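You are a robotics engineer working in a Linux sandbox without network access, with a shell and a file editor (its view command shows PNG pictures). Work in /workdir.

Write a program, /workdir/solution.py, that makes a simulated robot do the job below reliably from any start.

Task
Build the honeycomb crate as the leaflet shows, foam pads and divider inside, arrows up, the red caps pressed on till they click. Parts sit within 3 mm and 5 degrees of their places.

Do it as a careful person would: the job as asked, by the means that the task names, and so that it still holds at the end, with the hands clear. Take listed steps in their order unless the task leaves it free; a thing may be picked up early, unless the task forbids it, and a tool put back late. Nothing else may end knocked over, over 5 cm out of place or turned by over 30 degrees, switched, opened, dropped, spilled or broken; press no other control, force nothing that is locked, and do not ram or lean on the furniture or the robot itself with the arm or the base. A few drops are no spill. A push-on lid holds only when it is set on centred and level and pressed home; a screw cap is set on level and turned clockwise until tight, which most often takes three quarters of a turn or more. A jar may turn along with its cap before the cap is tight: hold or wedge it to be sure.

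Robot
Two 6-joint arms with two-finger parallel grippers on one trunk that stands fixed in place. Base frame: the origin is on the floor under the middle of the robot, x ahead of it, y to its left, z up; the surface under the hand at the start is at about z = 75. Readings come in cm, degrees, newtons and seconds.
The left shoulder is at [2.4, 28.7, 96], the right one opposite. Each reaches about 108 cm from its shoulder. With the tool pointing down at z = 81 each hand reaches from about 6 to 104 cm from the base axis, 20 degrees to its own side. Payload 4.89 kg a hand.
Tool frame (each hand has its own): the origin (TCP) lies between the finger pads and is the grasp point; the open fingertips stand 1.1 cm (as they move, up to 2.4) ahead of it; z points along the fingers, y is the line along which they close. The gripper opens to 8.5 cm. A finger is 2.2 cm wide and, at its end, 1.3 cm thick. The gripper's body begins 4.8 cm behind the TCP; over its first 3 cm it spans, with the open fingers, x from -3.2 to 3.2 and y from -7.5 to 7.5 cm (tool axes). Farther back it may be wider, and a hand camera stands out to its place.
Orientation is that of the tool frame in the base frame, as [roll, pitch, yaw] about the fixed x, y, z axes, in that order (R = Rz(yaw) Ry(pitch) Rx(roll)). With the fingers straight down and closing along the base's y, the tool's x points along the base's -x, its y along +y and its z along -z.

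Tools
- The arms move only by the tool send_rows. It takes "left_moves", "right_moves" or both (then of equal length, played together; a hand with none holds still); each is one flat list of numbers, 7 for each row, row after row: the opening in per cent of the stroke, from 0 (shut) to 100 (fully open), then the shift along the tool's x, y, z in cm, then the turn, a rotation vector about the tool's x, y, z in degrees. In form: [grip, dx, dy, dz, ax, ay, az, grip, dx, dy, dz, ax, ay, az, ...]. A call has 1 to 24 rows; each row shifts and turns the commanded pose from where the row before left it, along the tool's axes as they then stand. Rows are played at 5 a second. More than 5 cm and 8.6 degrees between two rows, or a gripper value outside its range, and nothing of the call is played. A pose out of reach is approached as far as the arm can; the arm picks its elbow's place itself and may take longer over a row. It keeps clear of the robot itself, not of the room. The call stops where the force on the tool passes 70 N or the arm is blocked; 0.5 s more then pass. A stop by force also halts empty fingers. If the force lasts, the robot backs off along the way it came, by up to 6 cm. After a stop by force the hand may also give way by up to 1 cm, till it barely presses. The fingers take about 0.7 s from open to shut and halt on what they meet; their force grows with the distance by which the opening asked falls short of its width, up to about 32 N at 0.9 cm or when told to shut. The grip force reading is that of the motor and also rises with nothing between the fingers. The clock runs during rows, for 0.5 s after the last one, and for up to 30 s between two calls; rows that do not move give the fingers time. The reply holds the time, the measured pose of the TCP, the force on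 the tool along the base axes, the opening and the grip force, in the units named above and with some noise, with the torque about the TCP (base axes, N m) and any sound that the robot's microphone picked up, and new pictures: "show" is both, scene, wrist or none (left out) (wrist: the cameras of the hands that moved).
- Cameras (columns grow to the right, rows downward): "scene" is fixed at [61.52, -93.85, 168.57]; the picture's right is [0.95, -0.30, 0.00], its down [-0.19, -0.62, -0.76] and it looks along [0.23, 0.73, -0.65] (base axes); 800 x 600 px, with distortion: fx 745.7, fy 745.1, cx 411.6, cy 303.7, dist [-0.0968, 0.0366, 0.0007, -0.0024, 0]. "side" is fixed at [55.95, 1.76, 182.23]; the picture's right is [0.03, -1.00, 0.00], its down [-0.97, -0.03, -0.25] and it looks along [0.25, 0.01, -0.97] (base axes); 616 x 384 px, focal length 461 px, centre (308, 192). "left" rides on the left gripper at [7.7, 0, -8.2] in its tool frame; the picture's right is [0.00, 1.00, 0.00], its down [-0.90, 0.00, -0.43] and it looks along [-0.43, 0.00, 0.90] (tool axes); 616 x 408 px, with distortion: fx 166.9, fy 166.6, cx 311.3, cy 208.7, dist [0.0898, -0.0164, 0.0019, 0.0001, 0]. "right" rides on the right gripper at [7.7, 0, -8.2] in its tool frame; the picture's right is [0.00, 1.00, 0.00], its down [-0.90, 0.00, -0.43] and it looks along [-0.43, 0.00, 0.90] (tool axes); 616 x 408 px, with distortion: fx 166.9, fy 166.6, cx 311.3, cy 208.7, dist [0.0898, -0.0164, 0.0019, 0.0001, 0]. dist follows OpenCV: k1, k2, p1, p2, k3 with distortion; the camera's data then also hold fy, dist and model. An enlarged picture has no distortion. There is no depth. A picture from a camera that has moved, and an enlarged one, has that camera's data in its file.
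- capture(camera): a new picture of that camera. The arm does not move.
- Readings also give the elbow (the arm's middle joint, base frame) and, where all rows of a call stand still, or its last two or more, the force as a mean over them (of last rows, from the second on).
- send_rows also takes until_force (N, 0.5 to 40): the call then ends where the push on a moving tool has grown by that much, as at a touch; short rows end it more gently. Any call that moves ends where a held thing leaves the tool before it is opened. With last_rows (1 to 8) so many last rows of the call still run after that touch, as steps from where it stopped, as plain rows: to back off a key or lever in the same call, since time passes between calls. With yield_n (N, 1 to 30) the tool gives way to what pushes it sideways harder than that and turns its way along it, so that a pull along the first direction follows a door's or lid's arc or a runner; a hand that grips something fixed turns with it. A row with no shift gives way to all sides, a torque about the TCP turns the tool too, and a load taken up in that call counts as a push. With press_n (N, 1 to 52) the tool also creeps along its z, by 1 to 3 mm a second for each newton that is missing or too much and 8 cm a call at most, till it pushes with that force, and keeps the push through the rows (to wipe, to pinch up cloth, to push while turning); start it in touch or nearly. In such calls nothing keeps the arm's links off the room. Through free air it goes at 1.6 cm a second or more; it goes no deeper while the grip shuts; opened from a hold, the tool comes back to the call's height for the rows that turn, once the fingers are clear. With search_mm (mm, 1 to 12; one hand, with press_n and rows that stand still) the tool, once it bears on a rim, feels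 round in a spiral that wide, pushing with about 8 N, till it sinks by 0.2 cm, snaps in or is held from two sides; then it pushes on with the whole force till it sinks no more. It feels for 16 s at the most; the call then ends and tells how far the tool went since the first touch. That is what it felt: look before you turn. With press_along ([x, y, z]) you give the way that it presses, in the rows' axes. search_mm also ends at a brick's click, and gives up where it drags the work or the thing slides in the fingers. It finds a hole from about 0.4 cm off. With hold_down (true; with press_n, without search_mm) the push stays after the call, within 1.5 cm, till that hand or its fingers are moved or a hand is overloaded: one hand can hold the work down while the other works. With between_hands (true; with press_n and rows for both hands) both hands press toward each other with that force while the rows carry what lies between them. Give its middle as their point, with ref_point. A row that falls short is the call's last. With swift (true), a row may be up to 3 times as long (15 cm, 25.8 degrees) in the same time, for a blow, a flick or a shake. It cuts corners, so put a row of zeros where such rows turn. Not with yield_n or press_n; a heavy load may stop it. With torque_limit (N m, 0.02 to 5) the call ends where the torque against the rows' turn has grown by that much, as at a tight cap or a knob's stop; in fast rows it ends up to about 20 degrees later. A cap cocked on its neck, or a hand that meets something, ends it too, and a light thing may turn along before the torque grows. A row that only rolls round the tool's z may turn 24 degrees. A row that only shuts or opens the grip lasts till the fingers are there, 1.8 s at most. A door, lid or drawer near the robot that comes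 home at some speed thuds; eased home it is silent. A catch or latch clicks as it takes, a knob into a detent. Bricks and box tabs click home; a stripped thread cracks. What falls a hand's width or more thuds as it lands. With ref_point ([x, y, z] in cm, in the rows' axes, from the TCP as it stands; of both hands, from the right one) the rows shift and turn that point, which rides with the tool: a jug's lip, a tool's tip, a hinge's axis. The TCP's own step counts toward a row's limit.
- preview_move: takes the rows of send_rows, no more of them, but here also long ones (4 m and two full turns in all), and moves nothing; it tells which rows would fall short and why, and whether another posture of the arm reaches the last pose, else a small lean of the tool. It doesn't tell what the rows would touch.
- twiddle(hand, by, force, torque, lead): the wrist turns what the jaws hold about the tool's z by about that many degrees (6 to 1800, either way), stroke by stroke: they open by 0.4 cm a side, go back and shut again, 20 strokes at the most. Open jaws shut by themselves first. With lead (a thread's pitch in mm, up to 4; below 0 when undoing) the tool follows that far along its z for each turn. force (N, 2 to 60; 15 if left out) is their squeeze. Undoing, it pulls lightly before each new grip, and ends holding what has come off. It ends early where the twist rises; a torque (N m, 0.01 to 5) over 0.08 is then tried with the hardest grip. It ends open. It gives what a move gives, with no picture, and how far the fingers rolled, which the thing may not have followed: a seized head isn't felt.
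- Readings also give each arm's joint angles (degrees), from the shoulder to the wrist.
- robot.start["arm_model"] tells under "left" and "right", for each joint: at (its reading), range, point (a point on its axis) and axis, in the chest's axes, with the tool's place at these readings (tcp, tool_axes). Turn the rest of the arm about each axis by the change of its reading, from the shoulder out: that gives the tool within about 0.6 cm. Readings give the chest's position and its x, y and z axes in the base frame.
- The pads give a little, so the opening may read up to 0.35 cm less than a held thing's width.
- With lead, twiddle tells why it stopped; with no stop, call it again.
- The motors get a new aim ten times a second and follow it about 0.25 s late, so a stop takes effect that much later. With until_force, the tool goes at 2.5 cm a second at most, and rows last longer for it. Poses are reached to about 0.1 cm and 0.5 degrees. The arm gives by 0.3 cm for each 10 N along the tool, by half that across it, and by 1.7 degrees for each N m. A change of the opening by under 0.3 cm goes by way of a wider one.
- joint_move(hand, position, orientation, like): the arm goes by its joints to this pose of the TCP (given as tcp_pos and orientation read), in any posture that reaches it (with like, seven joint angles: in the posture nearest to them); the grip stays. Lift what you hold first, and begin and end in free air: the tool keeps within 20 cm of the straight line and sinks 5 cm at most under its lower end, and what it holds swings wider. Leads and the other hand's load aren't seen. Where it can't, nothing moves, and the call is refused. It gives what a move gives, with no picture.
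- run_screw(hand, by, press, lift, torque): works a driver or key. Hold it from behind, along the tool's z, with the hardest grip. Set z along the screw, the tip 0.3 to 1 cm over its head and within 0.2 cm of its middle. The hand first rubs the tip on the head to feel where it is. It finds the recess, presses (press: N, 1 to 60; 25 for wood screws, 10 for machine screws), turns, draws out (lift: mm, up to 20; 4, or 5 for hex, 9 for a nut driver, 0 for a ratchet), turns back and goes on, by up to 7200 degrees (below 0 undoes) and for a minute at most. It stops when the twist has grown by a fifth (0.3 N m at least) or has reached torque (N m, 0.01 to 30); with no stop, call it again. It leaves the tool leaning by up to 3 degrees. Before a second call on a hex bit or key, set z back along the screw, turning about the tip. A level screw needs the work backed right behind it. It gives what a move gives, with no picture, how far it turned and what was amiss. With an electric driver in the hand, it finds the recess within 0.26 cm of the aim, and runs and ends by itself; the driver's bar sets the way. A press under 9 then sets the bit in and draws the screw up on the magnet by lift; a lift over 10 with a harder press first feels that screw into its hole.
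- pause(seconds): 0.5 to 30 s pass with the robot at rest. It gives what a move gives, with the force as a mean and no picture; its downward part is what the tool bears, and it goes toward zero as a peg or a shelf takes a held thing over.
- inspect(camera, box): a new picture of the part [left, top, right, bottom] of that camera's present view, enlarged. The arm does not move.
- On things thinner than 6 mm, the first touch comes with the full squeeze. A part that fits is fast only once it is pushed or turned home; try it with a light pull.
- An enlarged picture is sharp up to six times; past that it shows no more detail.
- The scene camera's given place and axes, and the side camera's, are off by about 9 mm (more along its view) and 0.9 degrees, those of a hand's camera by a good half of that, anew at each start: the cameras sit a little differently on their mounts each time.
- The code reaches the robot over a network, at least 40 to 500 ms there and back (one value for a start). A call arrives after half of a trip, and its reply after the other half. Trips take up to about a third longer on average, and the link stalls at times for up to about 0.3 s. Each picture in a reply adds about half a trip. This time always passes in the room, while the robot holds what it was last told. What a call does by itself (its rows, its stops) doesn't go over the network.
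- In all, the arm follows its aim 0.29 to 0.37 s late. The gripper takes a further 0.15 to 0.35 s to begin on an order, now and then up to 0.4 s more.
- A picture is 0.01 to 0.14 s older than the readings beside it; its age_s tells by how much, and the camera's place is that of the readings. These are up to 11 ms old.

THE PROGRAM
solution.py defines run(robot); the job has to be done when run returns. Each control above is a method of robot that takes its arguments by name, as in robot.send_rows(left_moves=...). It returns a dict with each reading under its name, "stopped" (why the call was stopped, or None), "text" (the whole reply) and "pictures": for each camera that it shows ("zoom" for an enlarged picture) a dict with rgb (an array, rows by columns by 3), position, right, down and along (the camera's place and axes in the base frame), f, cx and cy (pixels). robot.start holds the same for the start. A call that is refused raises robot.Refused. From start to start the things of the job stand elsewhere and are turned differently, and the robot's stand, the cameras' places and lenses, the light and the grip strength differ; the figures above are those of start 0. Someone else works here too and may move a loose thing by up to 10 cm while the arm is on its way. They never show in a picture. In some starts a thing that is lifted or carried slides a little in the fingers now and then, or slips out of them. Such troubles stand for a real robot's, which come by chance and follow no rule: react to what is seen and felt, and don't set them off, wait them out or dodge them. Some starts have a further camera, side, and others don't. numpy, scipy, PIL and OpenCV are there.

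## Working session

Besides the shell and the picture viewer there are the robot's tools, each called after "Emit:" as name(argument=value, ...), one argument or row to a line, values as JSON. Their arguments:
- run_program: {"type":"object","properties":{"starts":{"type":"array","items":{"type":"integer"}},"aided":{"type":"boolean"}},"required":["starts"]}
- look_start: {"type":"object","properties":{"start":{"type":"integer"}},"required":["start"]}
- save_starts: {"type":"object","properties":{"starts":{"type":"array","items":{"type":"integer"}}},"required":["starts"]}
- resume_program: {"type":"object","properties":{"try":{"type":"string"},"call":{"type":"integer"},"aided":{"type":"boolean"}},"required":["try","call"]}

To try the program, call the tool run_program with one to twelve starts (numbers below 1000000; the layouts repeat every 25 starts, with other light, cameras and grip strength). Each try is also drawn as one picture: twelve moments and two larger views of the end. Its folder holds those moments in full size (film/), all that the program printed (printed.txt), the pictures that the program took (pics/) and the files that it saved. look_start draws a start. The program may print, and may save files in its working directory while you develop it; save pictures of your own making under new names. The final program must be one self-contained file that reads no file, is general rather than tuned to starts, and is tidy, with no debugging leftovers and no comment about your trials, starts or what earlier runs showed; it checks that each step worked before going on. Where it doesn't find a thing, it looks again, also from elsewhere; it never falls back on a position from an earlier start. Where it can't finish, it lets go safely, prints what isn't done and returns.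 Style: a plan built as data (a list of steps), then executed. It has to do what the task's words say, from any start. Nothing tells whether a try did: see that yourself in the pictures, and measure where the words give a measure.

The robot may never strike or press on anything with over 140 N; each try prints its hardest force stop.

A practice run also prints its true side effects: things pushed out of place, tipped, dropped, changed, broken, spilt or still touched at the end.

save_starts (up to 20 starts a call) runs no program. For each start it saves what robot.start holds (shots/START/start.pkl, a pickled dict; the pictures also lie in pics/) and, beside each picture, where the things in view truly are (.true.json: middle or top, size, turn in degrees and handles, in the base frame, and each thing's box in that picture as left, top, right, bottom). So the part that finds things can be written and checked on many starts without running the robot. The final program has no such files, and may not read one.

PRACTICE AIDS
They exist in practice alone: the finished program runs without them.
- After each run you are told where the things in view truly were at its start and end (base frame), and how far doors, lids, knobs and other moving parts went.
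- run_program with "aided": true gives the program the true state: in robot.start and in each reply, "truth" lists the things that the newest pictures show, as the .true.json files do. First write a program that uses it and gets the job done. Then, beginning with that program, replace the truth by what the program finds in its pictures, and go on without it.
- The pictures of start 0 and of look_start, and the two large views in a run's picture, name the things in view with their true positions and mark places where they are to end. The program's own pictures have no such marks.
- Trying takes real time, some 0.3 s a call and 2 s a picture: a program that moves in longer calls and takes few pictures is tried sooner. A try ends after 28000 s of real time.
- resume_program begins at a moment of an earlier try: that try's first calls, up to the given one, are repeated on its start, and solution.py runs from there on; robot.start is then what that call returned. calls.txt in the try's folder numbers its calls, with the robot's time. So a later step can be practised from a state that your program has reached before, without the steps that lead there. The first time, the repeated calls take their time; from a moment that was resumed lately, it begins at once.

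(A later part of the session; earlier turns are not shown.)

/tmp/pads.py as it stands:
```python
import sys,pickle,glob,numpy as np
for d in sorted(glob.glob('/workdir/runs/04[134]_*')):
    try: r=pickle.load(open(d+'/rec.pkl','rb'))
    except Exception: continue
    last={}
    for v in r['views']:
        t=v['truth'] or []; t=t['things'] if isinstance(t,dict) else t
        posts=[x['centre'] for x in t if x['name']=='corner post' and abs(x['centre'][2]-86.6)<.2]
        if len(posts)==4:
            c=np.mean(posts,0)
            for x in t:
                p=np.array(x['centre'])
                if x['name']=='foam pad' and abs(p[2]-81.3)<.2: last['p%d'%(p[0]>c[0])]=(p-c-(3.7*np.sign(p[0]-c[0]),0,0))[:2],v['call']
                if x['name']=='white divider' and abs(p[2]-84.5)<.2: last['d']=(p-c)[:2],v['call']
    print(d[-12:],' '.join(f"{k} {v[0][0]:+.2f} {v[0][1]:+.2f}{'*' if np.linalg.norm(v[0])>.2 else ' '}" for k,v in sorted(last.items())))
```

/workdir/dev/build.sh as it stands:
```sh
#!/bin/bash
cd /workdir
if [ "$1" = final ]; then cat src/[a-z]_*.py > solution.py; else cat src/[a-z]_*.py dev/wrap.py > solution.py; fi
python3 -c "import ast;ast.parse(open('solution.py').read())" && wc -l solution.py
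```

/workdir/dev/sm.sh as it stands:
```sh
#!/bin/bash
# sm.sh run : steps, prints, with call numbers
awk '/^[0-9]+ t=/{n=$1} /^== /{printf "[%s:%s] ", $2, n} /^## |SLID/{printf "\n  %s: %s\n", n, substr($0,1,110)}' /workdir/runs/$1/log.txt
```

Emit:
run_program(
  starts=[146,143,148,149,150,151,152,153],
  aided=true,
)

```text
start 146: the program ran to its end; ended at 781 s after 364 calls; force stops 0; side effects: none; picture: runs/046_start146/film.png
truly, at the start (base frame, cm): corner post middle [90.5, -16.0, 82.1], turned -90.0 degrees; corner post middle [90.5, -20.0, 82.1], turned 0.0 degrees; corner post middle [89.5, -25.0, 82.1], turned 90.0 degrees; corner post middle [89.5, -31.0, 82.1], turned 180.0 degrees; short wall middle [66.4, -24.5, 80.8], turned -90.0 degrees; short wall middle [69.7, -24.5, 80.8], turned -90.0 degrees; white divider middle [73.0, -24.5, 80.0], turned -90.0 degrees; long wall middle [76.3, -24.5, 80.8], turned -90.0 degrees; long wall middle [79.6, -24.5, 80.8], turned -90.0 degrees; foam pad middle [89.7, 35.8, 76.0], turned -94.0 degrees; foam pad middle [98.2, 33.2, 76.0], turned -89.0 degrees; crate lid middle [75.1, 38.1, 77.2], turned -87.0 degrees; corner cap middle [92.7, 19.4, 75.9], turned -9.0 degrees; corner cap middle [92.4, 8.9, 75.9], turned 23.0 degrees; corner cap middle [92.7, 2.6, 75.9], turned -21.0 degrees; corner cap middle [91.3, -7.9, 75.9], turned 25.0 degrees
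truly, at the end (base frame, cm): corner post middle [81.8, -5.9, 86.6], turned 90.0 degrees; corner post middle [68.5, -5.9, 86.6], turned 0.0 degrees; corner post middle [81.8, 14.0, 86.6], turned 180.0 degrees; corner post middle [68.5, 14.0, 86.6], turned -90.0 degrees; short wall middle [66.4, -24.5, 80.8], turned -90.0 degrees; short wall middle [69.7, -24.5, 80.8], turned -90.0 degrees; white divider middle [75.2, 4.0, 84.5], turned -90.0 degrees; long wall middle [76.3, -24.5, 80.8], turned -90.0 degrees; long wall middle [79.6, -24.5, 80.8], turned -90.0 degrees; foam pad middle [78.9, 4.2, 81.3], turned -89.0 degrees; foam pad middle [71.4, 4.0, 81.3], turned -91.0 degrees; crate lid middle [75.1, 38.1, 77.2], turned -87.0 degrees; corner cap middle [89.2, 33.9, 75.9], turned -25.0 degrees; corner cap middle [90.2, 27.0, 75.9], turned 14.0 degrees; corner cap middle [92.1, 40.0, 75.9], turned 3.0 degrees; corner cap middle [95.1, 23.1, 75.9], turned 33.0 degrees
the pad slipped out of the fingers; trying again
the post is not where it was; trying again
calls 364 pictures 106 cpu 115 clock 781.1 wall 551 threads 2

start 143: the program ran to its end; ended at 762 s after 340 calls; force stops 0; side effects: none; picture: runs/046_start143/film.png
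truly, at the start (base frame, cm): corner post middle [90.5, -16.0, 82.1], turned -90.0 degrees; corner post middle [90.5, -20.0, 82.1], turned 0.0 degrees; corner post middle [89.5, -25.0, 82.1], turned 90.0 degrees; corner post middle [89.5, -31.0, 82.1], turned 180.0 degrees; short wall middle [66.4, -24.5, 80.8], turned -90.0 degrees; short wall middle [69.7, -24.5, 80.8], turned -90.0 degrees; white divider middle [73.0, -24.5, 80.0], turned -90.0 degrees; long wall middle [76.3, -24.5, 80.8], turned -90.0 degrees; long wall middle [79.6, -24.5, 80.8], turned -90.0 degrees; foam pad middle [87.9, 28.0, 76.0], turned -77.0 degrees; foam pad middle [97.7, 28.9, 76.0], turned -86.0 degrees; crate lid middle [72.8, 34.4, 77.2], turned -91.0 degrees; corner cap middle [89.8, 16.3, 75.9], turned 3.0 degrees; corner cap middle [90.1, 10.1, 75.9], turned 25.0 degrees; corner cap middle [92.3, 0.5, 75.9], turned 0.0 degrees; corner cap middle [89.9, -5.7, 75.9], turned -16.0 degrees
truly, at the end (base frame, cm): corner post middle [82.0, -5.8, 86.6], turned 90.0 degrees; corner post middle [68.7, -5.8, 86.6], turned 0.0 degrees; corner post middle [82.0, 14.1, 86.6], turned -180.0 degrees; corner post middle [68.6, 14.1, 86.6], turned -90.0 degrees; short wall middle [66.4, -24.5, 80.8], turned -90.0 degrees; short wall middle [69.7, -24.5, 80.8], turned -90.0 degrees; white divider middle [75.3, 4.1, 84.5], turned -90.0 degrees; long wall middle [76.3, -24.5, 80.8], turned -90.0 degrees; long wall middle [79.6, -24.5, 80.8], turned -90.0 degrees; foam pad middle [78.9, 4.2, 81.3], turned -91.0 degrees; foam pad middle [71.7, 4.0, 81.3], turned -88.0 degrees; crate lid middle [72.8, 34.4, 77.2], turned -91.0 degrees; corner cap middle [87.2, 33.0, 75.9], turned -10.0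 degrees; corner cap middle [88.3, 39.9, 75.9], turned 46.0 degrees; corner cap middle [91.2, 28.0, 75.9], turned -3.0 degrees; corner cap middle [94.0, 36.9, 75.9], turned 21.0 degrees
calls 340 pictures 96 cpu 87 clock 761.0 wall 519 threads 2

start 148: the program ran to its end; ended at 724 s after 349 calls; force stops 0; side effects: none; picture: runs/046_start148/film.png
truly, at the start (base frame, cm): corner post middle [90.5, -16.0, 82.1], turned -90.0 degrees; corner post middle [90.5, -20.0, 82.1], turned 0.0 degrees; corner post middle [89.5, -25.0, 82.1], turned 90.0 degrees; corner post middle [89.5, -31.0, 82.1], turned 180.0 degrees; short wall middle [66.4, -24.5, 80.8], turned -90.0 degrees; short wall middle [69.7, -24.5, 80.8], turned -90.0 degrees; white divider middle [73.0, -24.5, 80.0], turned -90.0 degrees; long wall middle [76.3, -24.5, 80.8], turned -90.0 degrees; long wall middle [79.6, -24.5, 80.8], turned -90.0 degrees; foam pad middle [86.8, 30.4, 76.0], turned -87.0 degrees; foam pad middle [95.9, 32.0, 76.0], turned -79.0 degrees; crate lid middle [73.2, 34.3, 77.2], turned -90.0 degrees; corner cap middle [89.8, 16.2, 75.9], turned -13.0 degrees; corner cap middle [91.3, 9.3, 75.9], turned 8.0 degrees; corner cap middle [91.6, 3.3, 75.9], turned -19.0 degrees; corner cap middle [97.0, -4.0, 75.9], turned -33.0 degrees
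truly, at the end (base frame, cm): corner post middle [81.9, -6.1, 86.6], turned 91.0 degrees; corner post middle [68.6, -6.0, 86.6], turned 0.0 degrees; corner post middle [82.0, 13.8, 86.6], turned -180.0 degrees; corner post middle [68.6, 13.9, 86.6], turned -91.0 degrees; short wall middle [66.4, -24.5, 80.8], turned -90.0 degrees; short wall middle [70.3, -24.5, 80.8], turned -90.0 degrees; white divider middle [75.3, 4.1, 84.5], turned -90.0 degrees; long wall middle [76.3, -24.5, 80.8], turned -90.0 degrees; long wall middle [79.6, -24.5, 80.8], turned -90.0 degrees; foam pad middle [79.0, 4.1, 81.3], turned -90.0 degrees; foam pad middle [71.5, 4.0, 81.3], turned -89.0 degrees; crate lid middle [73.2, 34.3, 77.2], turned -90.0 degrees; corner cap middle [87.0, 35.0, 75.9], turned -26.0 degrees; corner cap middle [87.2, 28.0, 75.9], turned -1.0 degrees; corner cap middle [91.1, 39.9, 75.9], turned 35.0 degrees; corner cap middle [94.1, 28.9, 75.9], turned -26.0 degrees
calls 349 pictures 96 cpu 84 clock 723.3 wall 524 threads 2

start 149: the program ran to its end; ended at 924 s after 476 calls; force stops 0; side effects: none; picture: runs/046_start149/film.png
truly, at the start (base frame, cm): corner post middle [90.5, -16.0, 82.1], turned -90.0 degrees; corner post middle [90.5, -20.0, 82.1], turned 0.0 degrees; corner post middle [89.5, -25.0, 82.1], turned 90.0 degrees; corner post middle [89.5, -31.0, 82.1], turned 180.0 degrees; short wall middle [66.4, -24.5, 80.8], turned -90.0 degrees; short wall middle [69.7, -24.5, 80.8], turned -90.0 degrees; white divider middle [73.0, -24.5, 80.0], turned -90.0 degrees; long wall middle [76.3, -24.5, 80.8], turned -90.0 degrees; long wall middle [79.6, -24.5, 80.8], turned -90.0 degrees; foam pad middle [89.0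, 31.0, 76.0], turned -90.0 degrees; foam pad middle [97.0, 36.3, 76.0], turned -80.0 degrees; crate lid middle [75.5, 36.1, 77.2], turned -92.0 degrees; corner cap middle [91.0, 17.6, 75.9], turned -4.0 degrees; corner cap middle [96.4, 0.5, 75.9], turned 0.0 degrees; corner cap middle [91.4, 12.1, 75.9], turned -23.0 degrees; corner cap middle [91.2, -0.1, 75.9], turned 22.0 degrees
truly, at the end (base frame, cm): corner post middle [68.7, 14.1, 86.6], turned -89.0 degrees; corner post middle [68.7, -5.9, 86.6], turned 0.0 degrees; corner post middle [81.9, -5.8, 86.6], turned 90.0 degrees; corner post middle [82.0, 14.0, 86.6], turned 180.0 degrees; short wall middle [66.4, -24.5, 80.8], turned -90.0 degrees; short wall middle [69.7, -24.5, 80.8], turned -90.0 degrees; white divider middle [75.3, 4.1, 84.5], turned -90.0 degrees; long wall middle [76.3, -24.5, 80.8], turned -90.0 degrees; long wall middle [79.6, -24.5, 80.8], turned -90.0 degrees; foam pad middle [79.0, 4.1, 81.3], turned -90.0 degrees; foam pad middle [71.6, 4.1, 81.3], turned -90.0 degrees; crate lid middle [75.5, 36.1, 77.2], turned -92.0 degrees; corner cap middle [89.2, 31.0, 75.9], turned -19.0 degrees; corner cap middle [94.1, 27.0, 75.9], turned -4.0 degrees; corner cap middle [90.1, 38.1, 75.9], turned -34.0 degrees; corner cap middle [95.0, 35.1, 75.9], turned 26.0 degrees
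  #276 right [88.72, -29.24, 101.39] [ 0.1  0.2 -1.9] stopped in row 9 (right hand): the held thing left the tool; the comma []
the post slipped out of the fingers; trying again
calls 476 pictures 123 cpu 139 clock 924.0 wall 655 threads 2

start 150: the program ran to its end; ended at 783 s after 399 calls; force stops 0; side effects: none; picture: runs/046_start150/film.png
truly, at the start (base frame, cm): corner post middle [90.5, -16.0, 82.1], turned -90.0 degrees; corner post middle [90.5, -20.0, 82.1], turned 0.0 degrees; corner post middle [89.5, -25.0, 82.1], turned 90.0 degrees; corner post middle [89.5, -31.0, 82.1], turned 180.0 degrees; short wall middle [66.4, -24.5, 80.8], turned -90.0 degrees; short wall middle [69.7, -24.5, 80.8], turned -90.0 degrees; white divider middle [73.0, -24.5, 80.0], turned -90.0 degrees; long wall middle [76.3, -24.5, 80.8], turned -90.0 degrees; long wall middle [79.6, -24.5, 80.8], turned -90.0 degrees; foam pad middle [89.0, 31.0, 76.0], turned -90.0 degrees; foam pad middle [97.9, 31.8, 76.0], turned -91.0 degrees; crate lid middle [75.2, 37.7, 77.2], turned -89.0 degrees; corner cap middle [91.2, 17.8, 75.9], turned -25.0 degrees; corner cap middle [91.8, 8.1, 75.9], turned -12.0 degrees; corner cap middle [91.0, 1.1, 75.9], turned 27.0 degrees; corner cap middle [93.0, -4.8, 75.9], turned 6.0 degrees
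truly, at the end (base frame, cm): corner post middle [81.9, 14.1, 86.6], turned -180.0 degrees; corner post middle [68.6, -5.9, 86.6], turned 1.0 degrees; corner post middle [82.0, -5.9, 86.6], turned 90.0 degrees; corner post middle [68.5, 14.0, 86.6], turned -90.0 degrees; short wall middle [66.4, -24.5, 80.8], turned -90.0 degrees; short wall middle [69.7, -24.5, 80.8], turned -90.0 degrees; white divider middle [75.3, 3.8, 84.5], turned -90.0 degrees; long wall middle [76.3, -24.5, 80.8], turned -90.0 degrees; long wall middle [79.6, -24.5, 80.8], turned -90.0 degrees; foam pad middle [78.8, 4.2, 81.3], turned -90.0 degrees; foam pad middle [71.4, 4.1, 81.3], turned -90.0 degrees; crate lid middle [75.2, 37.7, 77.2], turned -89.0 degrees; corner cap middle [89.2, 36.1, 75.9], turned -38.0 degrees; corner cap middle [89.2, 29.0, 75.9], turned -19.0 degrees; corner cap middle [92.1, 42.0, 75.9], turned 113.0 degrees; corner cap middle [95.1, 27.1, 75.9], turned 13.0 degrees
calls 399 pictures 112 cpu 86 clock 782.5 wall 529 threads 2

start 151: the program ran to its end; ended at 784 s after 398 calls; force stops 0; side effects: none; picture: runs/046_start151/film.png
truly, at the start (base frame, cm): corner post middle [90.5, -16.0, 82.1], turned -90.0 degrees; corner post middle [90.5, -20.0, 82.1], turned 0.0 degrees; corner post middle [89.5, -25.0, 82.1], turned 90.0 degrees; corner post middle [89.5, -31.0, 82.1], turned 180.0 degrees; short wall middle [66.4, -24.5, 80.8], turned -90.0 degrees; short wall middle [69.7, -24.5, 80.8], turned -90.0 degrees; white divider middle [73.0, -24.5, 80.0], turned -90.0 degrees; long wall middle [76.3, -24.5, 80.8], turned -90.0 degrees; long wall middle [79.6, -24.5, 80.8], turned -90.0 degrees; foam pad middle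 [86.3, 30.6, 76.0], turned -86.0 degrees; foam pad middle [95.5, 36.4, 76.0], turned -96.0 degrees; crate lid middle [71.5, 33.5, 77.2], turned -92.0 degrees; corner cap middle [89.2, 17.2, 75.9], turned 23.0 degrees; corner cap middle [92.6, 7.7, 75.9], turned -3.0 degrees; corner cap middle [95.2, 0.3, 75.9], turned 7.0 degrees; corner cap middle [91.9, -7.3, 75.9], turned -17.0 degrees
truly, at the end (base frame, cm): corner post middle [81.8, 14.1, 86.6], turned -179.0 degrees; corner post middle [68.6, -5.9, 86.6], turned 0.0 degrees; corner post middle [81.9, -5.9, 86.6], turned 91.0 degrees; corner post middle [68.5, 14.0, 86.6], turned -90.0 degrees; short wall middle [66.4, -24.5, 80.8], turned -90.0 degrees; short wall middle [69.7, -24.5, 80.8], turned -90.0 degrees; white divider middle [75.2, 4.2, 84.5], turned -90.0 degrees; long wall middle [76.3, -24.5, 80.8], turned -90.0 degrees; long wall middle [79.6, -24.5, 80.8], turned -90.0 degrees; foam pad middle [78.8, 4.1, 81.3], turned -90.0 degrees; foam pad middle [71.4, 4.1, 81.3], turned -90.0 degrees; crate lid middle [71.5, 33.5, 77.2], turned -92.0 degrees; corner cap middle [86.1, 35.0, 75.9], turned 10.0 degrees; corner cap middle [85.2, 26.9, 75.9], turned -11.0 degrees; corner cap middle [90.2, 39.9, 75.9], turned 62.0 degrees; corner cap middle [92.0, 28.0, 75.9], turned -10.0 degrees
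calls 398 pictures 112 cpu 92 clock 783.4 wall 544 threads 2

start 152: the program ran to its end; ended at 672 s after 337 calls; force stops 0; side effects: none; picture: runs/046_start152/film.png
truly, at the start (base frame, cm): corner post middle [90.5, -16.0, 82.1], turned -90.0 degrees; corner post middle [90.5, -20.0, 82.1], turned 0.0 degrees; corner post middle [89.5, -25.0, 82.1], turned 90.0 degrees; corner post middle [89.5, -31.0, 82.1], turned 180.0 degrees; short wall middle [66.4, -24.5, 80.8], turned -90.0 degrees; short wall middle [69.7, -24.5, 80.8], turned -90.0 degrees; white divider middle [73.0, -24.5, 80.0], turned -90.0 degrees; long wall middle [76.3, -24.5, 80.8], turned -90.0 degrees; long wall middle [79.6, -24.5, 80.8], turned -90.0 degrees; foam pad middle [88.8, 35.3, 76.0], turned -92.0 degrees; foam pad middle [97.1, 30.4, 76.0], turned -87.0 degrees; crate lid middle [74.6, 37.6, 77.2], turned -87.0 degrees; corner cap middle [96.3, 13.4, 75.9], turned -24.0 degrees; corner cap middle [96.1, 2.3, 75.9], turned -12.0 degrees; corner cap middle [89.5, 3.1, 75.9], turned -7.0 degrees; corner cap middle [91.1, -8.4, 75.9], turned 17.0 degrees
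truly, at the end (base frame, cm): corner post middle [82.0, 14.1, 86.6], turned -179.0 degrees; corner post middle [68.7, -5.9, 86.6], turned 0.0 degrees; corner post middle [81.9, -5.9, 86.6], turned 90.0 degrees; corner post middle [68.6, 14.0, 86.6], turned -90.0 degrees; short wall middle [66.4, -24.5, 80.8], turned -90.0 degrees; short wall middle [69.7, -24.5, 80.8], turned -90.0 degrees; white divider middle [75.3, 4.2, 84.5], turned -90.0 degrees; long wall middle [76.3, -24.5, 80.8], turned -90.0 degrees; long wall middle [79.6, -24.5, 80.8], turned -90.0 degrees; foam pad middle [78.9, 4.1, 81.3], turned -90.0 degrees; foam pad middle [71.7, 4.1, 81.3], turned -91.0 degrees; crate lid middle [74.6, 37.6, 77.2], turned -87.0 degrees; corner cap middle [89.0, 37.0, 75.9], turned -7.0 degrees; corner cap middle [88.2, 42.9, 75.9], turned 42.0 degrees; corner cap middle [89.1, 27.1, 75.9], turned -12.0 degrees; corner cap middle [94.0, 31.1, 75.9], turned 24.0 degrees
calls 337 pictures 94 cpu 84 clock 671.6 wall 504 threads 2

start 153: the program ran to its end; ended at 701 s after 336 calls; force stops 0; side effects: none; picture: runs/046_start153/film.png
truly, at the start (base frame, cm): corner post middle [90.5, -16.0, 82.1], turned -90.0 degrees; corner post middle [90.5, -20.0, 82.1], turned 0.0 degrees; corner post middle [89.5, -25.0, 82.1], turned 90.0 degrees; corner post middle [89.5, -31.0, 82.1], turned 180.0 degrees; short wall middle [66.4, -24.5, 80.8], turned -90.0 degrees; short wall middle [69.7, -24.5, 80.8], turned -90.0 degrees; white divider middle [73.0, -24.5, 80.0], turned -90.0 degrees; long wall middle [76.3, -24.5, 80.8], turned -90.0 degrees; long wall middle [79.6, -24.5, 80.8], turned -90.0 degrees; foam pad middle [87.2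, 35.3, 76.0], turned -78.0 degrees; foam pad middle [97.1, 36.6, 76.0], turned -93.0 degrees; crate lid middle [72.3, 37.4, 77.2], turned -90.0 degrees; corner cap middle [90.4, 15.6, 75.9], turned -29.0 degrees; corner cap middle [95.2, 7.3, 75.9], turned 7.0 degrees; corner cap middle [90.1, 8.5, 75.9], turned -20.0 degrees; corner cap middle [92.3, -1.1, 75.9], turned 2.0 degrees
truly, at the end (base frame, cm): corner post middle [82.0, 14.0, 86.6], turned -180.0 degrees; corner post middle [68.7, -5.9, 86.6], turned 0.0 degrees; corner post middle [82.0, -5.9, 86.6], turned 90.0 degrees; corner post middle [68.7, 14.0, 86.6], turned -90.0 degrees; short wall middle [66.4, -24.5, 80.8], turned -90.0 degrees; short wall middle [69.7, -24.5, 80.8], turned -90.0 degrees; white divider middle [75.3, 3.9, 84.5], turned -90.0 degrees; long wall middle [76.3, -24.5, 80.8], turned -90.0 degrees; long wall middle [79.6, -24.5, 80.8], turned -90.0 degrees; foam pad middle [79.0, 4.0, 81.3], turned -89.0 degrees; foam pad middle [71.4, 4.1, 81.3], turned -90.0 degrees; crate lid middle [72.3, 37.4, 77.2], turned -90.0 degrees; corner cap middle [86.2, 33.0, 75.9], turned -42.0 degrees; corner cap middle [90.2, 28.0, 75.9], turned -2.0 degrees; corner cap middle [89.1, 38.9, 75.9], turned 2.0 degrees; corner cap middle [94.1, 33.1, 75.9], turned 7.0 degrees
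calls 336 pictures 92 cpu 77 clock 700.5 wall 498 threads 2
```

```bash
cd /workdir; sed -i 's/04\[134\]/04[6]/' /tmp/pads.py; python3 /tmp/pads.py; for s in 146 149 150; do echo; echo == $s; dev/sm.sh 046_start$s; done; awk 'length>100' src/*.py; python3 -m pyflakes solution.py 2>/dev/null | head
```

```text
046_start143 d -0.02 -0.05  p0 +0.08 -0.15  p1 -0.12 +0.05 
046_start146 d +0.05 -0.05  p0 -0.05 -0.05  p1 +0.05 +0.15 
046_start148 d +0.02 +0.20* p0 -0.08 +0.10  p1 +0.02 +0.20*
046_start149 d -0.03 +0.00  p0 -0.03 +0.00  p1 -0.03 +0.00 
046_start150 d +0.05 -0.27* p0 -0.15 +0.03  p1 -0.15 +0.13 
046_start151 d +0.00 +0.13  p0 -0.10 +0.03  p1 -0.10 +0.03 
046_start152 d +0.00 +0.13  p0 +0.10 +0.03  p1 -0.10 +0.03 
046_start153 d -0.05 -0.15  p0 -0.25 +0.05* p1 -0.05 -0.05 

== 146
[0:] [1:32] [2:59] 
  78: ## the pad slipped out of the fingers; trying again
[3:93] [4:122] [5:206] 
  210: ## the post is not where it was; trying again
[6:254] [7:274] [8:299] [9:322] [10:351] 
  363: ## calls 364 pictures 106 cpu 115 clock 781.1 wall 551 threads 2

== 149
[0:] [1:32] [2:60] [3:143] [4:176] [5:265] 
  276: ##   #276 right [88.72, -29.24, 101.39] [ 0.1  0.2 -1.9] stopped in row 9 (right hand): the held thing left th

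  276: ## the post slipped out of the fingers; trying again
[6:346] [7:368] [8:394] [9:416] [10:440] 
  475: ## calls 476 pictures 123 cpu 139 clock 924.0 wall 655 threads 2

== 150
[0:] [1:32] [2:95] [3:127] [4:165] [5:254] [6:276] [7:300] [8:325] [9:348] [10:377] 
  398: ## calls 399 pictures 112 cpu 86 clock 782.5 wall 529 threads 2
```

```bash
cd /workdir; dev/build.sh final; cp solution.py dev/final_047.py; grep -n "truth\|open(\|pickle\|debug\|TODO" solution.py | head
```

```text
2616 solution.py
```

Emit:
run_program(
  starts=[154,155,156,157,158,159,160,161,162,163,164,165],
)

```text
start 154: the program ran to its end; ended at 1376 s after 698 calls; force stops 0; side effects: none; picture: runs/047_start154/film.png
truly, at the start (base frame, cm): corner post middle [90.5, -16.0, 82.1], turned -90.0 degrees; corner post middle [90.5, -20.0, 82.1], turned 0.0 degrees; corner post middle [89.5, -25.0, 82.1], turned 90.0 degrees; corner post middle [89.5, -31.0, 82.1], turned 180.0 degrees; short wall middle [66.4, -24.5, 80.8], turned -90.0 degrees; short wall middle [69.7, -24.5, 80.8], turned -90.0 degrees; white divider middle [73.0, -24.5, 80.0], turned -90.0 degrees; long wall middle [76.3, -24.5, 80.8], turned -90.0 degrees; long wall middle [79.6, -24.5, 80.8], turned -90.0 degrees; foam pad middle [89.7, 31.7, 76.0], turned -89.0 degrees; foam pad middle [97.5, 35.0, 76.0], turned -85.0 degrees; crate lid middle [75.1, 38.0, 77.2], turned -93.0 degrees; corner cap middle [96.1, 3.9, 75.9], turned 6.0 degrees; corner cap middle [91.1, 14.7, 75.9], turned -3.0 degrees; corner cap middle [90.2, 8.5, 75.9], turned -9.0 degrees; corner cap middle [89.6, -8.5, 75.9], turned -4.0 degrees
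truly, at the end (base frame, cm): corner post middle [81.7, 14.1, 86.6], turned 180.0 degrees; corner post middle [68.5, -5.8, 86.6], turned 0.0 degrees; corner post middle [81.7, -5.9, 86.6], turned 90.0 degrees; corner post middle [68.4, 14.0, 86.6], turned -90.0 degrees; short wall middle [75.1, -6.4, 85.3], turned 0.0 degrees; short wall middle [75.1, 14.6, 85.3], turned 180.0 degrees; white divider middle [75.1, 4.1, 84.5], turned -90.0 degrees; long wall middle [67.9, 4.1, 85.3], turned -90.0 degrees; long wall middle [82.2, 4.1, 85.3], turned -90.0 degrees; foam pad middle [78.8, 4.1, 81.3], turned -90.0 degrees; foam pad middle [71.4, 4.0, 81.3], turned -90.0 degrees; crate lid middle [75.2, 4.1, 92.5], turned -90.0 degrees; corner cap middle [82.3, 14.6, 92.7], turned -7.0 degrees; corner cap middle [67.9, 14.6, 92.7], turned -9.0 degrees; corner cap middle [67.9, -6.4, 92.7], turned 14.0 degrees; corner cap middle [82.3, -6.4, 92.7], turned 22.0 degrees
the pad is not where it was; trying again
the fingers did not get hold of the pad; trying again
The crate is built.

start 155: the program ran to its end; ended at 1150 s after 628 calls; force stops 0; side effects: none; picture: runs/047_start155/film.png
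truly, at the start (base frame, cm): corner post middle [90.5, -16.0, 82.1], turned -90.0 degrees; corner post middle [90.5, -20.0, 82.1], turned 0.0 degrees; corner post middle [89.5, -25.0, 82.1], turned 90.0 degrees; corner post middle [89.5, -31.0, 82.1], turned 180.0 degrees; short wall middle [66.4, -24.5, 80.8], turned -90.0 degrees; short wall middle [69.7, -24.5, 80.8], turned -90.0 degrees; white divider middle [73.0, -24.5, 80.0], turned -90.0 degrees; long wall middle [76.3, -24.5, 80.8], turned -90.0 degrees; long wall middle [79.6, -24.5, 80.8], turned -90.0 degrees; foam pad middle [88.9, 31.3, 76.0], turned -94.0 degrees; foam pad middle [100.7, 31.1, 76.0], turned -71.0 degrees; crate lid middle [73.5, 36.2, 77.2], turned -83.0 degrees; corner cap middle [92.2, 18.6, 75.9], turned 16.0 degrees; corner cap middle [93.2, 10.5, 75.9], turned 16.0 degrees; corner cap middle [89.7, 1.3, 75.9], turned 1.0 degrees; corner cap middle [92.7, -4.1, 75.9], turned 29.0 degrees
truly, at the end (base frame, cm): corner post middle [81.8, 14.0, 86.6], turned -180.0 degrees; corner post middle [68.4, -5.9, 86.6], turned 0.0 degrees; corner post middle [81.8, -5.9, 86.6], turned 89.0 degrees; corner post middle [68.5, 14.0, 86.6], turned -90.0 degrees; short wall middle [75.1, -6.5, 85.3], turned 0.0 degrees; short wall middle [75.1, 14.6, 85.3], turned 0.0 degrees; white divider middle [75.1, 4.1, 84.5], turned -90.0 degrees; long wall middle [67.9, 4.1, 85.3], turned -90.0 degrees; long wall middle [82.3, 4.0, 85.3], turned -90.0 degrees; foam pad middle [78.8, 4.1, 81.3], turned -90.0 degrees; foam pad middle [71.4, 4.1, 81.3], turned -90.0 degrees; crate lid middle [75.1, 4.0, 92.5], turned -90.0 degrees; corner cap middle [67.9, 14.6, 92.7], turned 33.0 degrees;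 corner cap middle [82.4, 14.5, 92.7], turned -1.0 degrees; corner cap middle [82.3, -6.5, 92.7], turned 11.0 degrees; corner cap middle [67.9, -6.5, 92.7], turned 28.0 degrees
the fingers did not get hold of the long wall; trying again
The crate is built.

start 156: the program ran to its end; ended at 1215 s after 620 calls; force stops 0; side effects: none; picture: runs/047_start156/film.png
truly, at the start (base frame, cm): corner post middle [90.5, -16.0, 82.1], turned -90.0 degrees; corner post middle [90.5, -20.0, 82.1], turned 0.0 degrees; corner post middle [89.5, -25.0, 82.1], turned 90.0 degrees; corner post middle [89.5, -31.0, 82.1], turned 180.0 degrees; short wall middle [66.4, -24.5, 80.8], turned -90.0 degrees; short wall middle [69.7, -24.5, 80.8], turned -90.0 degrees; white divider middle [73.0, -24.5, 80.0], turned -90.0 degrees; long wall middle [76.3, -24.5, 80.8], turned -90.0 degrees; long wall middle [79.6, -24.5, 80.8], turned -90.0 degrees; foam pad middle [90.6, 33.1, 76.0], turned -90.0 degrees; foam pad middle [97.0, 31.0, 76.0], turned -90.0 degrees; crate lid middle [74.3, 33.0, 77.2], turned -86.0 degrees; corner cap middle [90.1, 17.0, 75.9], turned -24.0 degrees; corner cap middle [94.0, 11.4, 75.9], turned 7.0 degrees; corner cap middle [92.6, 5.8, 75.9], turned 11.0 degrees; corner cap middle [93.5, -1.3, 75.9], turned -28.0 degrees
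truly, at the end (base frame, cm): corner post middle [81.7, 14.0, 86.6], turned -180.0 degrees; corner post middle [68.4, -5.8, 86.6], turned 0.0 degrees; corner post middle [81.7, -5.8, 86.6], turned 90.0 degrees; corner post middle [68.5, 14.1, 86.6], turned -90.0 degrees; short wall middle [75.1, -6.3, 85.3], turned 0.0 degrees; short wall middle [75.1, 14.6, 85.3], turned 0.0 degrees; white divider middle [75.1, 4.2, 84.5], turned -90.0 degrees; long wall middle [82.3, 4.1, 85.3], turned -90.0 degrees; long wall middle [67.9, 4.1, 85.3], turned -90.0 degrees; foam pad middle [78.7, 4.1, 81.3], turned 90.0 degrees; foam pad middle [71.4, 4.2, 81.3], turned -90.0 degrees; crate lid middle [75.1, 4.1, 92.5], turned -90.0 degrees; corner cap middle [67.9, 14.6, 92.7], turned -33.0 degrees; corner cap middle [82.3, 14.6, 92.7], turned -13.0 degrees; corner cap middle [67.9, -6.4, 92.7], turned 64.0 degrees; corner cap middle [82.3, -6.4, 92.7], turned -13.0 degrees
the cap slipped out of the fingers; trying again
the post is not where it was; trying again
The crate is built.

start 157: the program ran to its end; ended at 1194 s after 556 calls; force stops 0; side effects: none; picture: runs/047_start157/film.png
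truly, at the start (base frame, cm): corner post middle [90.5, -16.0, 82.1], turned -90.0 degrees; corner post middle [90.5, -20.0, 82.1], turned 0.0 degrees; corner post middle [89.5, -25.0, 82.1], turned 90.0 degrees; corner post middle [89.5, -31.0, 82.1], turned 180.0 degrees; short wall middle [66.4, -24.5, 80.8], turned -90.0 degrees; short wall middle [69.7, -24.5, 80.8], turned -90.0 degrees; white divider middle [73.0, -24.5, 80.0], turned -90.0 degrees; long wall middle [76.3, -24.5, 80.8], turned -90.0 degrees; long wall middle [79.6, -24.5, 80.8], turned -90.0 degrees; foam pad middle [90.1, 32.3, 76.0], turned -93.0 degrees; foam pad middle [97.0, 31.0, 76.0], turned -90.0 degrees; crate lid middle [72.6, 36.0, 77.2], turned -83.0 degrees; corner cap middle [89.5, 17.5, 75.9], turned -2.0 degrees; corner cap middle [94.8, 8.5, 75.9], turned -32.0 degrees; corner cap middle [95.7, 2.6, 75.9], turned 2.0 degrees; corner cap middle [94.4, -4.5, 75.9], turned 21.0 degrees
truly, at the end (base frame, cm): corner post middle [81.8, 14.1, 86.6], turned 179.0 degrees; corner post middle [68.4, -5.9, 86.6], turned 0.0 degrees; corner post middle [81.7, -5.8, 86.6], turned 90.0 degrees; corner post middle [68.5, 14.1, 86.6], turned -90.0 degrees; short wall middle [75.1, -6.4, 85.3], turned -180.0 degrees; short wall middle [75.1, 14.7, 85.3], turned -180.0 degrees; white divider middle [75.1, 4.1, 84.5], turned -90.0 degrees; long wall middle [67.9, 4.1, 85.3], turned -90.0 degrees; long wall middle [82.3, 4.1, 85.3], turned -90.0 degrees; foam pad middle [78.9, 4.2, 81.3], turned -90.0 degrees; foam pad middle [71.5, 4.1, 81.3], turned -90.0 degrees; crate lid middle [75.1, 4.0, 92.5], turned -90.0 degrees; corner cap middle [67.9, 14.6, 92.7], turned -12.0 degrees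; corner cap middle [82.3, 14.6, 92.7], turned -47.0 degrees; corner cap middle [82.3, -6.4, 92.7], turned -33.0 degrees; corner cap middle [67.9, -6.4, 92.7], turned 63.0 degrees
The crate is built.

start 158: the program ran to its end; ended at 1074 s after 577 calls; force stops 0; side effects: none; picture: runs/047_start158/film.png
truly, at the start (base frame, cm): corner post middle [90.5, -16.0, 82.1], turned -90.0 degrees; corner post middle [90.5, -20.0, 82.1], turned 0.0 degrees; corner post middle [89.5, -25.0, 82.1], turned 90.0 degrees; corner post middle [89.5, -31.0, 82.1], turned 180.0 degrees; short wall middle [66.4, -24.5, 80.8], turned -90.0 degrees; short wall middle [69.7, -24.5, 80.8], turned -90.0 degrees; white divider middle [73.0, -24.5, 80.0], turned -90.0 degrees; long wall middle [76.3, -24.5, 80.8], turned -90.0 degrees; long wall middle [79.6, -24.5, 80.8], turned -90.0 degrees; foam pad middle [88.8, 30.4, 76.0], turned -92.0 degrees; foam pad middle [99.1, 31.7, 76.0], turned -74.0 degrees; crate lid middle [72.7, 36.7, 77.2], turned -83.0 degrees; corner cap middle [89.7, 12.7, 75.9], turned 6.0 degrees; corner cap middle [94.6, 10.5, 75.9], turned -14.0 degrees; corner cap middle [92.4, 1.3, 75.9], turned -16.0 degrees; corner cap middle [89.6, -5.9, 75.9], turned 0.0 degrees
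truly, at the end (base frame, cm): corner post middle [81.9, 14.0, 86.6], turned 179.0 degrees; corner post middle [68.6, -5.9, 86.6], turned 0.0 degrees; corner post middle [81.9, -5.9, 86.6], turned 89.0 degrees; corner post middle [68.6, 14.1, 86.6], turned -89.0 degrees; short wall middle [75.2, -6.4, 85.3], turned -180.0 degrees; short wall middle [75.3, 14.6, 85.3], turned 0.0 degrees; white divider middle [75.2, 4.3, 84.5], turned -90.0 degrees; long wall middle [68.1, 4.1, 85.3], turned -90.0 degrees; long wall middle [82.5, 4.1, 85.3], turned -90.0 degrees; foam pad middle [79.0, 4.1, 81.3], turned -90.0 degrees; foam pad middle [71.6, 4.1, 81.3], turned -90.0 degrees; crate lid middle [75.3, 4.0, 92.5], turned -90.0 degrees; corner cap middle [68.0, 14.6, 92.7], turned -2.0 degrees; corner cap middle [82.5, 14.6, 92.7], turned -28.0 degrees; corner cap middle [68.1, -6.4, 92.7], turned -15.0 degrees; corner cap middle [82.4, -6.4, 92.7], turned -22.0 degrees
The crate is built.

start 159: the program ran to its end; ended at 1104 s after 590 calls; force stops 0; side effects: none; picture: runs/047_start159/film.png
truly, at the start (base frame, cm): corner post middle [90.5, -16.0, 82.1], turned -90.0 degrees; corner post middle [90.5, -20.0, 82.1], turned 0.0 degrees; corner post middle [89.5, -25.0, 82.1], turned 90.0 degrees; corner post middle [89.5, -31.0, 82.1], turned 180.0 degrees; short wall middle [66.4, -24.5, 80.8], turned -90.0 degrees; short wall middle [69.7, -24.5, 80.8], turned -90.0 degrees; white divider middle [73.0, -24.5, 80.0], turned -90.0 degrees; long wall middle [76.3, -24.5, 80.8], turned -90.0 degrees; long wall middle [79.6, -24.5, 80.8], turned -90.0 degrees; foam pad middle [87.8, 31.2, 76.0], turned -98.0 degrees; foam pad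 middle [96.5, 29.1, 76.0], turned -96.0 degrees; crate lid middle [73.0, 36.2, 77.2], turned -92.0 degrees; corner cap middle [92.8, 12.0, 75.9], turned 15.0 degrees; corner cap middle [90.0, 6.0, 75.9], turned -1.0 degrees; corner cap middle [95.5, 0.8, 75.9], turned 18.0 degrees; corner cap middle [96.6, -4.6, 75.9], turned 11.0 degrees
truly, at the end (base frame, cm): corner post middle [81.7, 13.9, 86.6], turned -180.0 degrees; corner post middle [68.5, -6.0, 86.6], turned 0.0 degrees; corner post middle [81.7, -6.0, 86.6], turned 90.0 degrees; corner post middle [68.4, 13.9, 86.6], turned -90.0 degrees; short wall middle [75.1, -6.6, 85.3], turned -180.0 degrees; short wall middle [75.0, 14.5, 85.3], turned -180.0 degrees; white divider middle [75.1, 3.9, 84.5], turned -90.0 degrees; long wall middle [67.9, 4.0, 85.3], turned -90.0 degrees; long wall middle [82.3, 4.0, 85.3], turned -90.0 degrees; foam pad middle [78.8, 4.1, 81.3], turned -90.0 degrees; foam pad middle [71.5, 4.0, 81.3], turned -90.0 degrees; crate lid middle [75.1, 4.0, 92.5], turned -90.0 degrees; corner cap middle [82.3, 14.5, 92.7], turned 10.0 degrees; corner cap middle [67.9, 14.4, 92.7], turned -12.0 degrees; corner cap middle [82.3, -6.5, 92.7], turned -2.0 degrees; corner cap middle [67.9, -6.6, 92.7], turned 14.0 degrees
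The crate is built.

start 160: the program ran to its end; ended at 1159 s after 578 calls; force stops 0; side effects: none; picture: runs/047_start160/film.png
truly, at the start (base frame, cm): corner post middle [90.5, -16.0, 82.1], turned -90.0 degrees; corner post middle [90.5, -20.0, 82.1], turned 0.0 degrees; corner post middle [89.5, -25.0, 82.1], turned 90.0 degrees; corner post middle [89.5, -31.0, 82.1], turned 180.0 degrees; short wall middle [66.4, -24.5, 80.8], turned -90.0 degrees; short wall middle [69.7, -24.5, 80.8], turned -90.0 degrees; white divider middle [73.0, -24.5, 80.0], turned -90.0 degrees; long wall middle [76.3, -24.5, 80.8], turned -90.0 degrees; long wall middle [79.6, -24.5, 80.8], turned -90.0 degrees; foam pad middle [88.7, 28.0, 76.0], turned -87.0 degrees; foam pad middle [97.0, 36.5, 76.0], turned -100.0 degrees; crate lid middle [73.5, 38.2, 77.2], turned -88.0 degrees; corner cap middle [92.2, 13.0, 75.9], turned -3.0 degrees; corner cap middle [95.6, 7.7, 75.9], turned -4.0 degrees; corner cap middle [91.6, 0.3, 75.9], turned -12.0 degrees; corner cap middle [97.9, -1.9, 75.9], turned -5.0 degrees
truly, at the end (base frame, cm): corner post middle [81.8, 14.1, 86.6], turned 180.0 degrees; corner post middle [68.4, -5.9, 86.6], turned 0.0 degrees; corner post middle [81.8, -5.8, 86.6], turned 86.0 degrees; corner post middle [68.5, 14.1, 86.6], turned -90.0 degrees; short wall middle [75.1, -6.4, 85.3], turned 1.0 degrees; short wall middle [75.1, 14.7, 85.3], turned 0.0 degrees; white divider middle [75.1, 4.2, 84.5], turned -90.0 degrees; long wall middle [67.9, 4.1, 85.3], turned -90.0 degrees; long wall middle [82.4, 4.1, 85.3], turned -90.0 degrees; foam pad middle [78.7, 4.0, 81.3], turned -89.0 degrees; foam pad middle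 [71.4, 4.1, 81.3], turned -90.0 degrees; crate lid middle [75.1, 4.1, 92.5], turned -90.0 degrees; corner cap middle [67.9, 14.6, 92.7], turned -11.0 degrees; corner cap middle [82.3, 14.6, 92.7], turned -20.0 degrees; corner cap middle [82.3, -6.4, 92.7], turned -46.0 degrees; corner cap middle [67.9, -6.4, 92.7], turned -7.0 degrees
The crate is built.

start 161: the program ran to its end; ended at 1039 s after 546 calls; force stops 0; side effects: none; picture: runs/047_start161/film.png
truly, at the start (base frame, cm): corner post middle [90.5, -16.0, 82.1], turned -90.0 degrees; corner post middle [90.5, -20.0, 82.1], turned 0.0 degrees; corner post middle [89.5, -25.0, 82.1], turned 90.0 degrees; corner post middle [89.5, -31.0, 82.1], turned 180.0 degrees; short wall middle [66.4, -24.5, 80.8], turned -90.0 degrees; short wall middle [69.7, -24.5, 80.8], turned -90.0 degrees; white divider middle [73.0, -24.5, 80.0], turned -90.0 degrees; long wall middle [76.3, -24.5, 80.8], turned -90.0 degrees; long wall middle [79.6, -24.5, 80.8], turned -90.0 degrees; foam pad middle [90.3, 28.9, 76.0], turned -89.0 degrees; foam pad middle [98.8, 26.1, 76.0], turned -96.0 degrees; crate lid middle [75.4, 36.1, 77.2], turned -90.0 degrees; corner cap middle [96.5, 2.1, 75.9], turned 8.0 degrees; corner cap middle [92.1, 11.6, 75.9], turned 14.0 degrees; corner cap middle [90.5, 2.5, 75.9], turned 20.0 degrees; corner cap middle [89.4, -5.9, 75.9], turned -6.0 degrees
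truly, at the end (base frame, cm): corner post middle [81.9, 14.0, 86.6], turned 180.0 degrees; corner post middle [68.6, -5.9, 86.6], turned 0.0 degrees; corner post middle [81.9, -5.9, 86.6], turned 90.0 degrees; corner post middle [68.6, 14.0, 86.6], turned -90.0 degrees; short wall middle [75.2, -6.4, 85.3], turned 0.0 degrees; short wall middle [75.2, 14.6, 85.3], turned 180.0 degrees; white divider middle [75.3, 4.1, 84.5], turned -90.0 degrees; long wall middle [68.1, 4.1, 85.3], turned -90.0 degrees; long wall middle [82.5, 4.1, 85.3], turned -90.0 degrees; foam pad middle [78.9, 4.0, 81.3], turned -90.0 degrees; foam pad middle [71.5, 4.0, 81.3], turned -90.0 degrees; crate lid middle [75.3, 4.0, 92.5], turned -90.0 degrees; corner cap middle [68.0, -6.4, 92.7], turned 8.0 degrees; corner cap middle [68.1, 14.6, 92.7], turned 7.0 degrees; corner cap middle [82.5, 14.6, 92.7], turned 10.0 degrees; corner cap middle [82.4, -6.4, 92.7], turned -12.0 degrees
The crate is built.

start 162: the program ran to its end; ended at 1426 s after 646 calls; force stops 0; side effects: none; picture: runs/047_start162/film.png
truly, at the start (base frame, cm): corner post middle [90.5, -16.0, 82.1], turned -90.0 degrees; corner post middle [90.5, -20.0, 82.1], turned 0.0 degrees; corner post middle [89.5, -25.0, 82.1], turned 90.0 degrees; corner post middle [89.5, -31.0, 82.1], turned 180.0 degrees; short wall middle [66.4, -24.5, 80.8], turned -90.0 degrees; short wall middle [69.7, -24.5, 80.8], turned -90.0 degrees; white divider middle [73.0, -24.5, 80.0], turned -90.0 degrees; long wall middle [76.3, -24.5, 80.8], turned -90.0 degrees; long wall middle [79.6, -24.5, 80.8], turned -90.0 degrees; foam pad middle [89.9, 28.5, 76.0], turned -89.0 degrees; foam pad middle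 [102.8, 30.4, 76.0], turned -62.0 degrees; crate lid middle [73.5, 37.3, 77.2], turned -80.0 degrees; corner cap middle [91.4, 17.0, 75.9], turned 10.0 degrees; corner cap middle [89.8, 5.7, 75.9], turned -7.0 degrees; corner cap middle [89.9, 0.3, 75.9], turned -5.0 degrees; corner cap middle [90.7, -8.6, 75.9], turned -3.0 degrees
truly, at the end (base frame, cm): corner post middle [81.8, -5.9, 86.6], turned 90.0 degrees; corner post middle [68.4, -6.0, 86.6], turned 0.0 degrees; corner post middle [81.8, 14.0, 86.6], turned 178.0 degrees; corner post middle [68.5, 13.9, 86.6], turned -90.0 degrees; short wall middle [75.0, -6.5, 85.3], turned -180.0 degrees; short wall middle [75.1, 14.5, 85.3], turned 0.0 degrees; white divider middle [75.1, 4.1, 84.5], turned -90.0 degrees; long wall middle [67.9, 4.0, 85.3], turned -90.0 degrees; long wall middle [82.3, 4.1, 85.3], turned -90.0 degrees; foam pad middle [78.7, 3.9, 81.3], turned -90.0 degrees; foam pad middle [71.4, 4.1, 81.3], turned -90.0 degrees; crate lid middle [75.1, 4.0, 92.5], turned -90.0 degrees; corner cap middle [67.9, 14.5, 92.7], turned -1.0 degrees; corner cap middle [82.3, 14.5, 92.7], turned -22.0 degrees; corner cap middle [67.9, -6.5, 92.7], turned 52.0 degrees; corner cap middle [82.3, -6.5, 92.7], turned -1.0 degrees
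the fingers did not get hold of the short wall; trying again
the lid is not where it was; trying again
The crate is built.

start 163: the program ran to its end; ended at 1249 s after 604 calls; force stops 0; side effects: none; picture: runs/047_start163/film.png
truly, at the start (base frame, cm): corner post middle [90.5, -16.0, 82.1], turned -90.0 degrees; corner post middle [90.5, -20.0, 82.1], turned 0.0 degrees; corner post middle [89.5, -25.0, 82.1], turned 90.0 degrees; corner post middle [89.5, -31.0, 82.1], turned 180.0 degrees; short wall middle [66.4, -24.5, 80.8], turned -90.0 degrees; short wall middle [69.7, -24.5, 80.8], turned -90.0 degrees; white divider middle [73.0, -24.5, 80.0], turned -90.0 degrees; long wall middle [76.3, -24.5, 80.8], turned -90.0 degrees; long wall middle [79.6, -24.5, 80.8], turned -90.0 degrees; foam pad middle [89.2, 31.7, 76.0], turned -94.0 degrees; foam pad middle [96.4, 31.5, 76.0], turned -92.0 degrees; crate lid middle [74.9, 36.1, 77.2], turned -92.0 degrees; corner cap middle [96.8, 2.5, 75.9], turned 3.0 degrees; corner cap middle [91.4, 12.6, 75.9], turned -21.0 degrees; corner cap middle [89.9, 7.2, 75.9], turned -17.0 degrees; corner cap middle [93.9, -6.7, 75.9], turned -2.0 degrees
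truly, at the end (base frame, cm): corner post middle [81.7, 14.0, 86.6], turned 180.0 degrees; corner post middle [68.4, -5.8, 86.6], turned 0.0 degrees; corner post middle [81.8, -5.8, 86.6], turned 89.0 degrees; corner post middle [68.5, 14.1, 86.6], turned -90.0 degrees; short wall middle [75.0, -6.3, 85.3], turned 0.0 degrees; short wall middle [75.1, 14.6, 85.3], turned 180.0 degrees; white divider middle [75.1, 4.1, 84.5], turned -90.0 degrees; long wall middle [67.9, 4.1, 85.3], turned -90.0 degrees; long wall middle [82.3, 4.1, 85.3], turned -90.0 degrees; foam pad middle [78.8, 4.1, 81.3], turned -90.0 degrees; foam pad middle [71.5, 4.1, 81.3], turned -90.0 degrees; crate lid middle [75.1, 4.0, 92.5], turned -90.0 degrees; corner cap middle [67.9, -6.4, 92.7], turned 29.0 degrees; corner cap middle [67.9, 14.6, 92.7], turned -16.0 degrees; corner cap middle [82.3, 14.6, 92.7], turned -4.0 degrees; corner cap middle [82.3, -6.4, 92.7], turned -4.0 degrees
the pad slipped out of the fingers; trying again
the fingers did not get hold of the cap; trying again
The crate is built.

start 164: the program ran to its end; ended at 1028 s after 544 calls; force stops 0; side effects: none; picture: runs/047_start164/film.png
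truly, at the start (base frame, cm): corner post middle [90.5, -16.0, 82.1], turned -90.0 degrees; corner post middle [90.5, -20.0, 82.1], turned 0.0 degrees; corner post middle [89.5, -25.0, 82.1], turned 90.0 degrees; corner post middle [89.5, -31.0, 82.1], turned 180.0 degrees; short wall middle [66.4, -24.5, 80.8], turned -90.0 degrees; short wall middle [69.7, -24.5, 80.8], turned -90.0 degrees; white divider middle [73.0, -24.5, 80.0], turned -90.0 degrees; long wall middle [76.3, -24.5, 80.8], turned -90.0 degrees; long wall middle [79.6, -24.5, 80.8], turned -90.0 degrees; foam pad middle [89.2, 31.0, 76.0], turned -89.0 degrees; foam pad middle [97.5, 28.5, 76.0], turned -88.0 degrees; crate lid middle [73.6, 38.1, 77.2], turned -101.0 degrees; corner cap middle [90.5, 14.8, 75.9], turned 1.0 degrees; corner cap middle [92.7, 9.8, 75.9], turned -15.0 degrees; corner cap middle [90.1, 2.6, 75.9], turned -2.0 degrees; corner cap middle [96.1, 0.4, 75.9], turned -23.0 degrees
truly, at the end (base frame, cm): corner post middle [81.7, -5.9, 86.6], turned 90.0 degrees; corner post middle [68.4, -5.9, 86.6], turned 0.0 degrees; corner post middle [81.7, 14.0, 86.6], turned 178.0 degrees; corner post middle [68.4, 14.0, 86.6], turned -89.0 degrees; short wall middle [75.0, -6.4, 85.3], turned 180.0 degrees; short wall middle [75.1, 14.6, 85.3], turned -180.0 degrees; white divider middle [75.1, 4.1, 84.5], turned -90.0 degrees; long wall middle [67.9, 4.1, 85.3], turned -90.0 degrees; long wall middle [82.2, 4.0, 85.3], turned -90.0 degrees; foam pad middle [78.8, 4.1, 81.3], turned -90.0 degrees; foam pad middle [71.6, 4.1, 81.3], turned -90.0 degrees; crate lid middle [75.0, 4.0, 92.5], turned -90.0 degrees; corner cap middle [67.9, 14.6, 92.7], turned -18.0 degrees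; corner cap middle [82.3, 14.6, 92.7], turned -20.0 degrees; corner cap middle [67.9, -6.4, 92.7], turned -13.0 degrees; corner cap middle [82.3, -6.5, 92.7], turned -23.0 degrees
The crate is built.

start 165: the program ran to its end; ended at 1242 s after 626 calls; force stops 0; side effects: none; picture: runs/047_start165/film.png
truly, at the start (base frame, cm): corner post middle [90.5, -16.0, 82.1], turned -90.0 degrees; corner post middle [90.5, -20.0, 82.1], turned 0.0 degrees; corner post middle [89.5, -25.0, 82.1], turned 90.0 degrees; corner post middle [89.5, -31.0, 82.1], turned 180.0 degrees; short wall middle [66.4, -24.5, 80.8], turned -90.0 degrees; short wall middle [69.7, -24.5, 80.8], turned -90.0 degrees; white divider middle [73.0, -24.5, 80.0], turned -90.0 degrees; long wall middle [76.3, -24.5, 80.8], turned -90.0 degrees; long wall middle [79.6, -24.5, 80.8], turned -90.0 degrees; foam pad middle [89.3, 28.2, 76.0], turned -87.0 degrees; foam pad middle [96.6, 29.1, 76.0], turned -91.0 degrees; crate lid middle [73.7, 36.8, 77.2], turned -82.0 degrees; corner cap middle [94.3, 16.3, 75.9], turned -9.0 degrees; corner cap middle [90.8, 11.2, 75.9], turned 4.0 degrees; corner cap middle [90.0, -0.6, 75.9], turned 0.0 degrees; corner cap middle [96.8, -0.3, 75.9], turned 33.0 degrees
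truly, at the end (base frame, cm): corner post middle [81.8, 14.0, 86.6], turned -179.0 degrees; corner post middle [68.6, -5.9, 86.6], turned 0.0 degrees; corner post middle [81.9, -5.9, 86.6], turned 90.0 degrees; corner post middle [68.4, 14.0, 86.6], turned -90.0 degrees; short wall middle [75.2, -6.5, 85.3], turned 0.0 degrees; short wall middle [75.1, 14.5, 85.3], turned 0.0 degrees; white divider middle [75.2, 4.1, 84.5], turned -90.0 degrees; long wall middle [68.0, 4.0, 85.3], turned -90.0 degrees; long wall middle [82.4, 4.1, 85.3], turned -90.0 degrees; foam pad middle [78.9, 4.0, 81.3], turned -89.0 degrees; foam pad middle [71.6, 3.9, 81.3], turned -90.0 degrees; crate lid middle [75.2, 4.0, 92.5], turned -90.0 degrees; corner cap middle [67.9, 14.5, 92.7], turned -18.0 degrees; corner cap middle [82.3, 14.6, 92.7], turned -10.0 degrees; corner cap middle [68.0, -6.5, 92.7], turned 10.0 degrees; corner cap middle [82.4, -6.5, 92.7], turned 9.0 degrees
the post is not where it was; trying again
the fingers did not get hold of the short wall; trying again
The crate is built.
```

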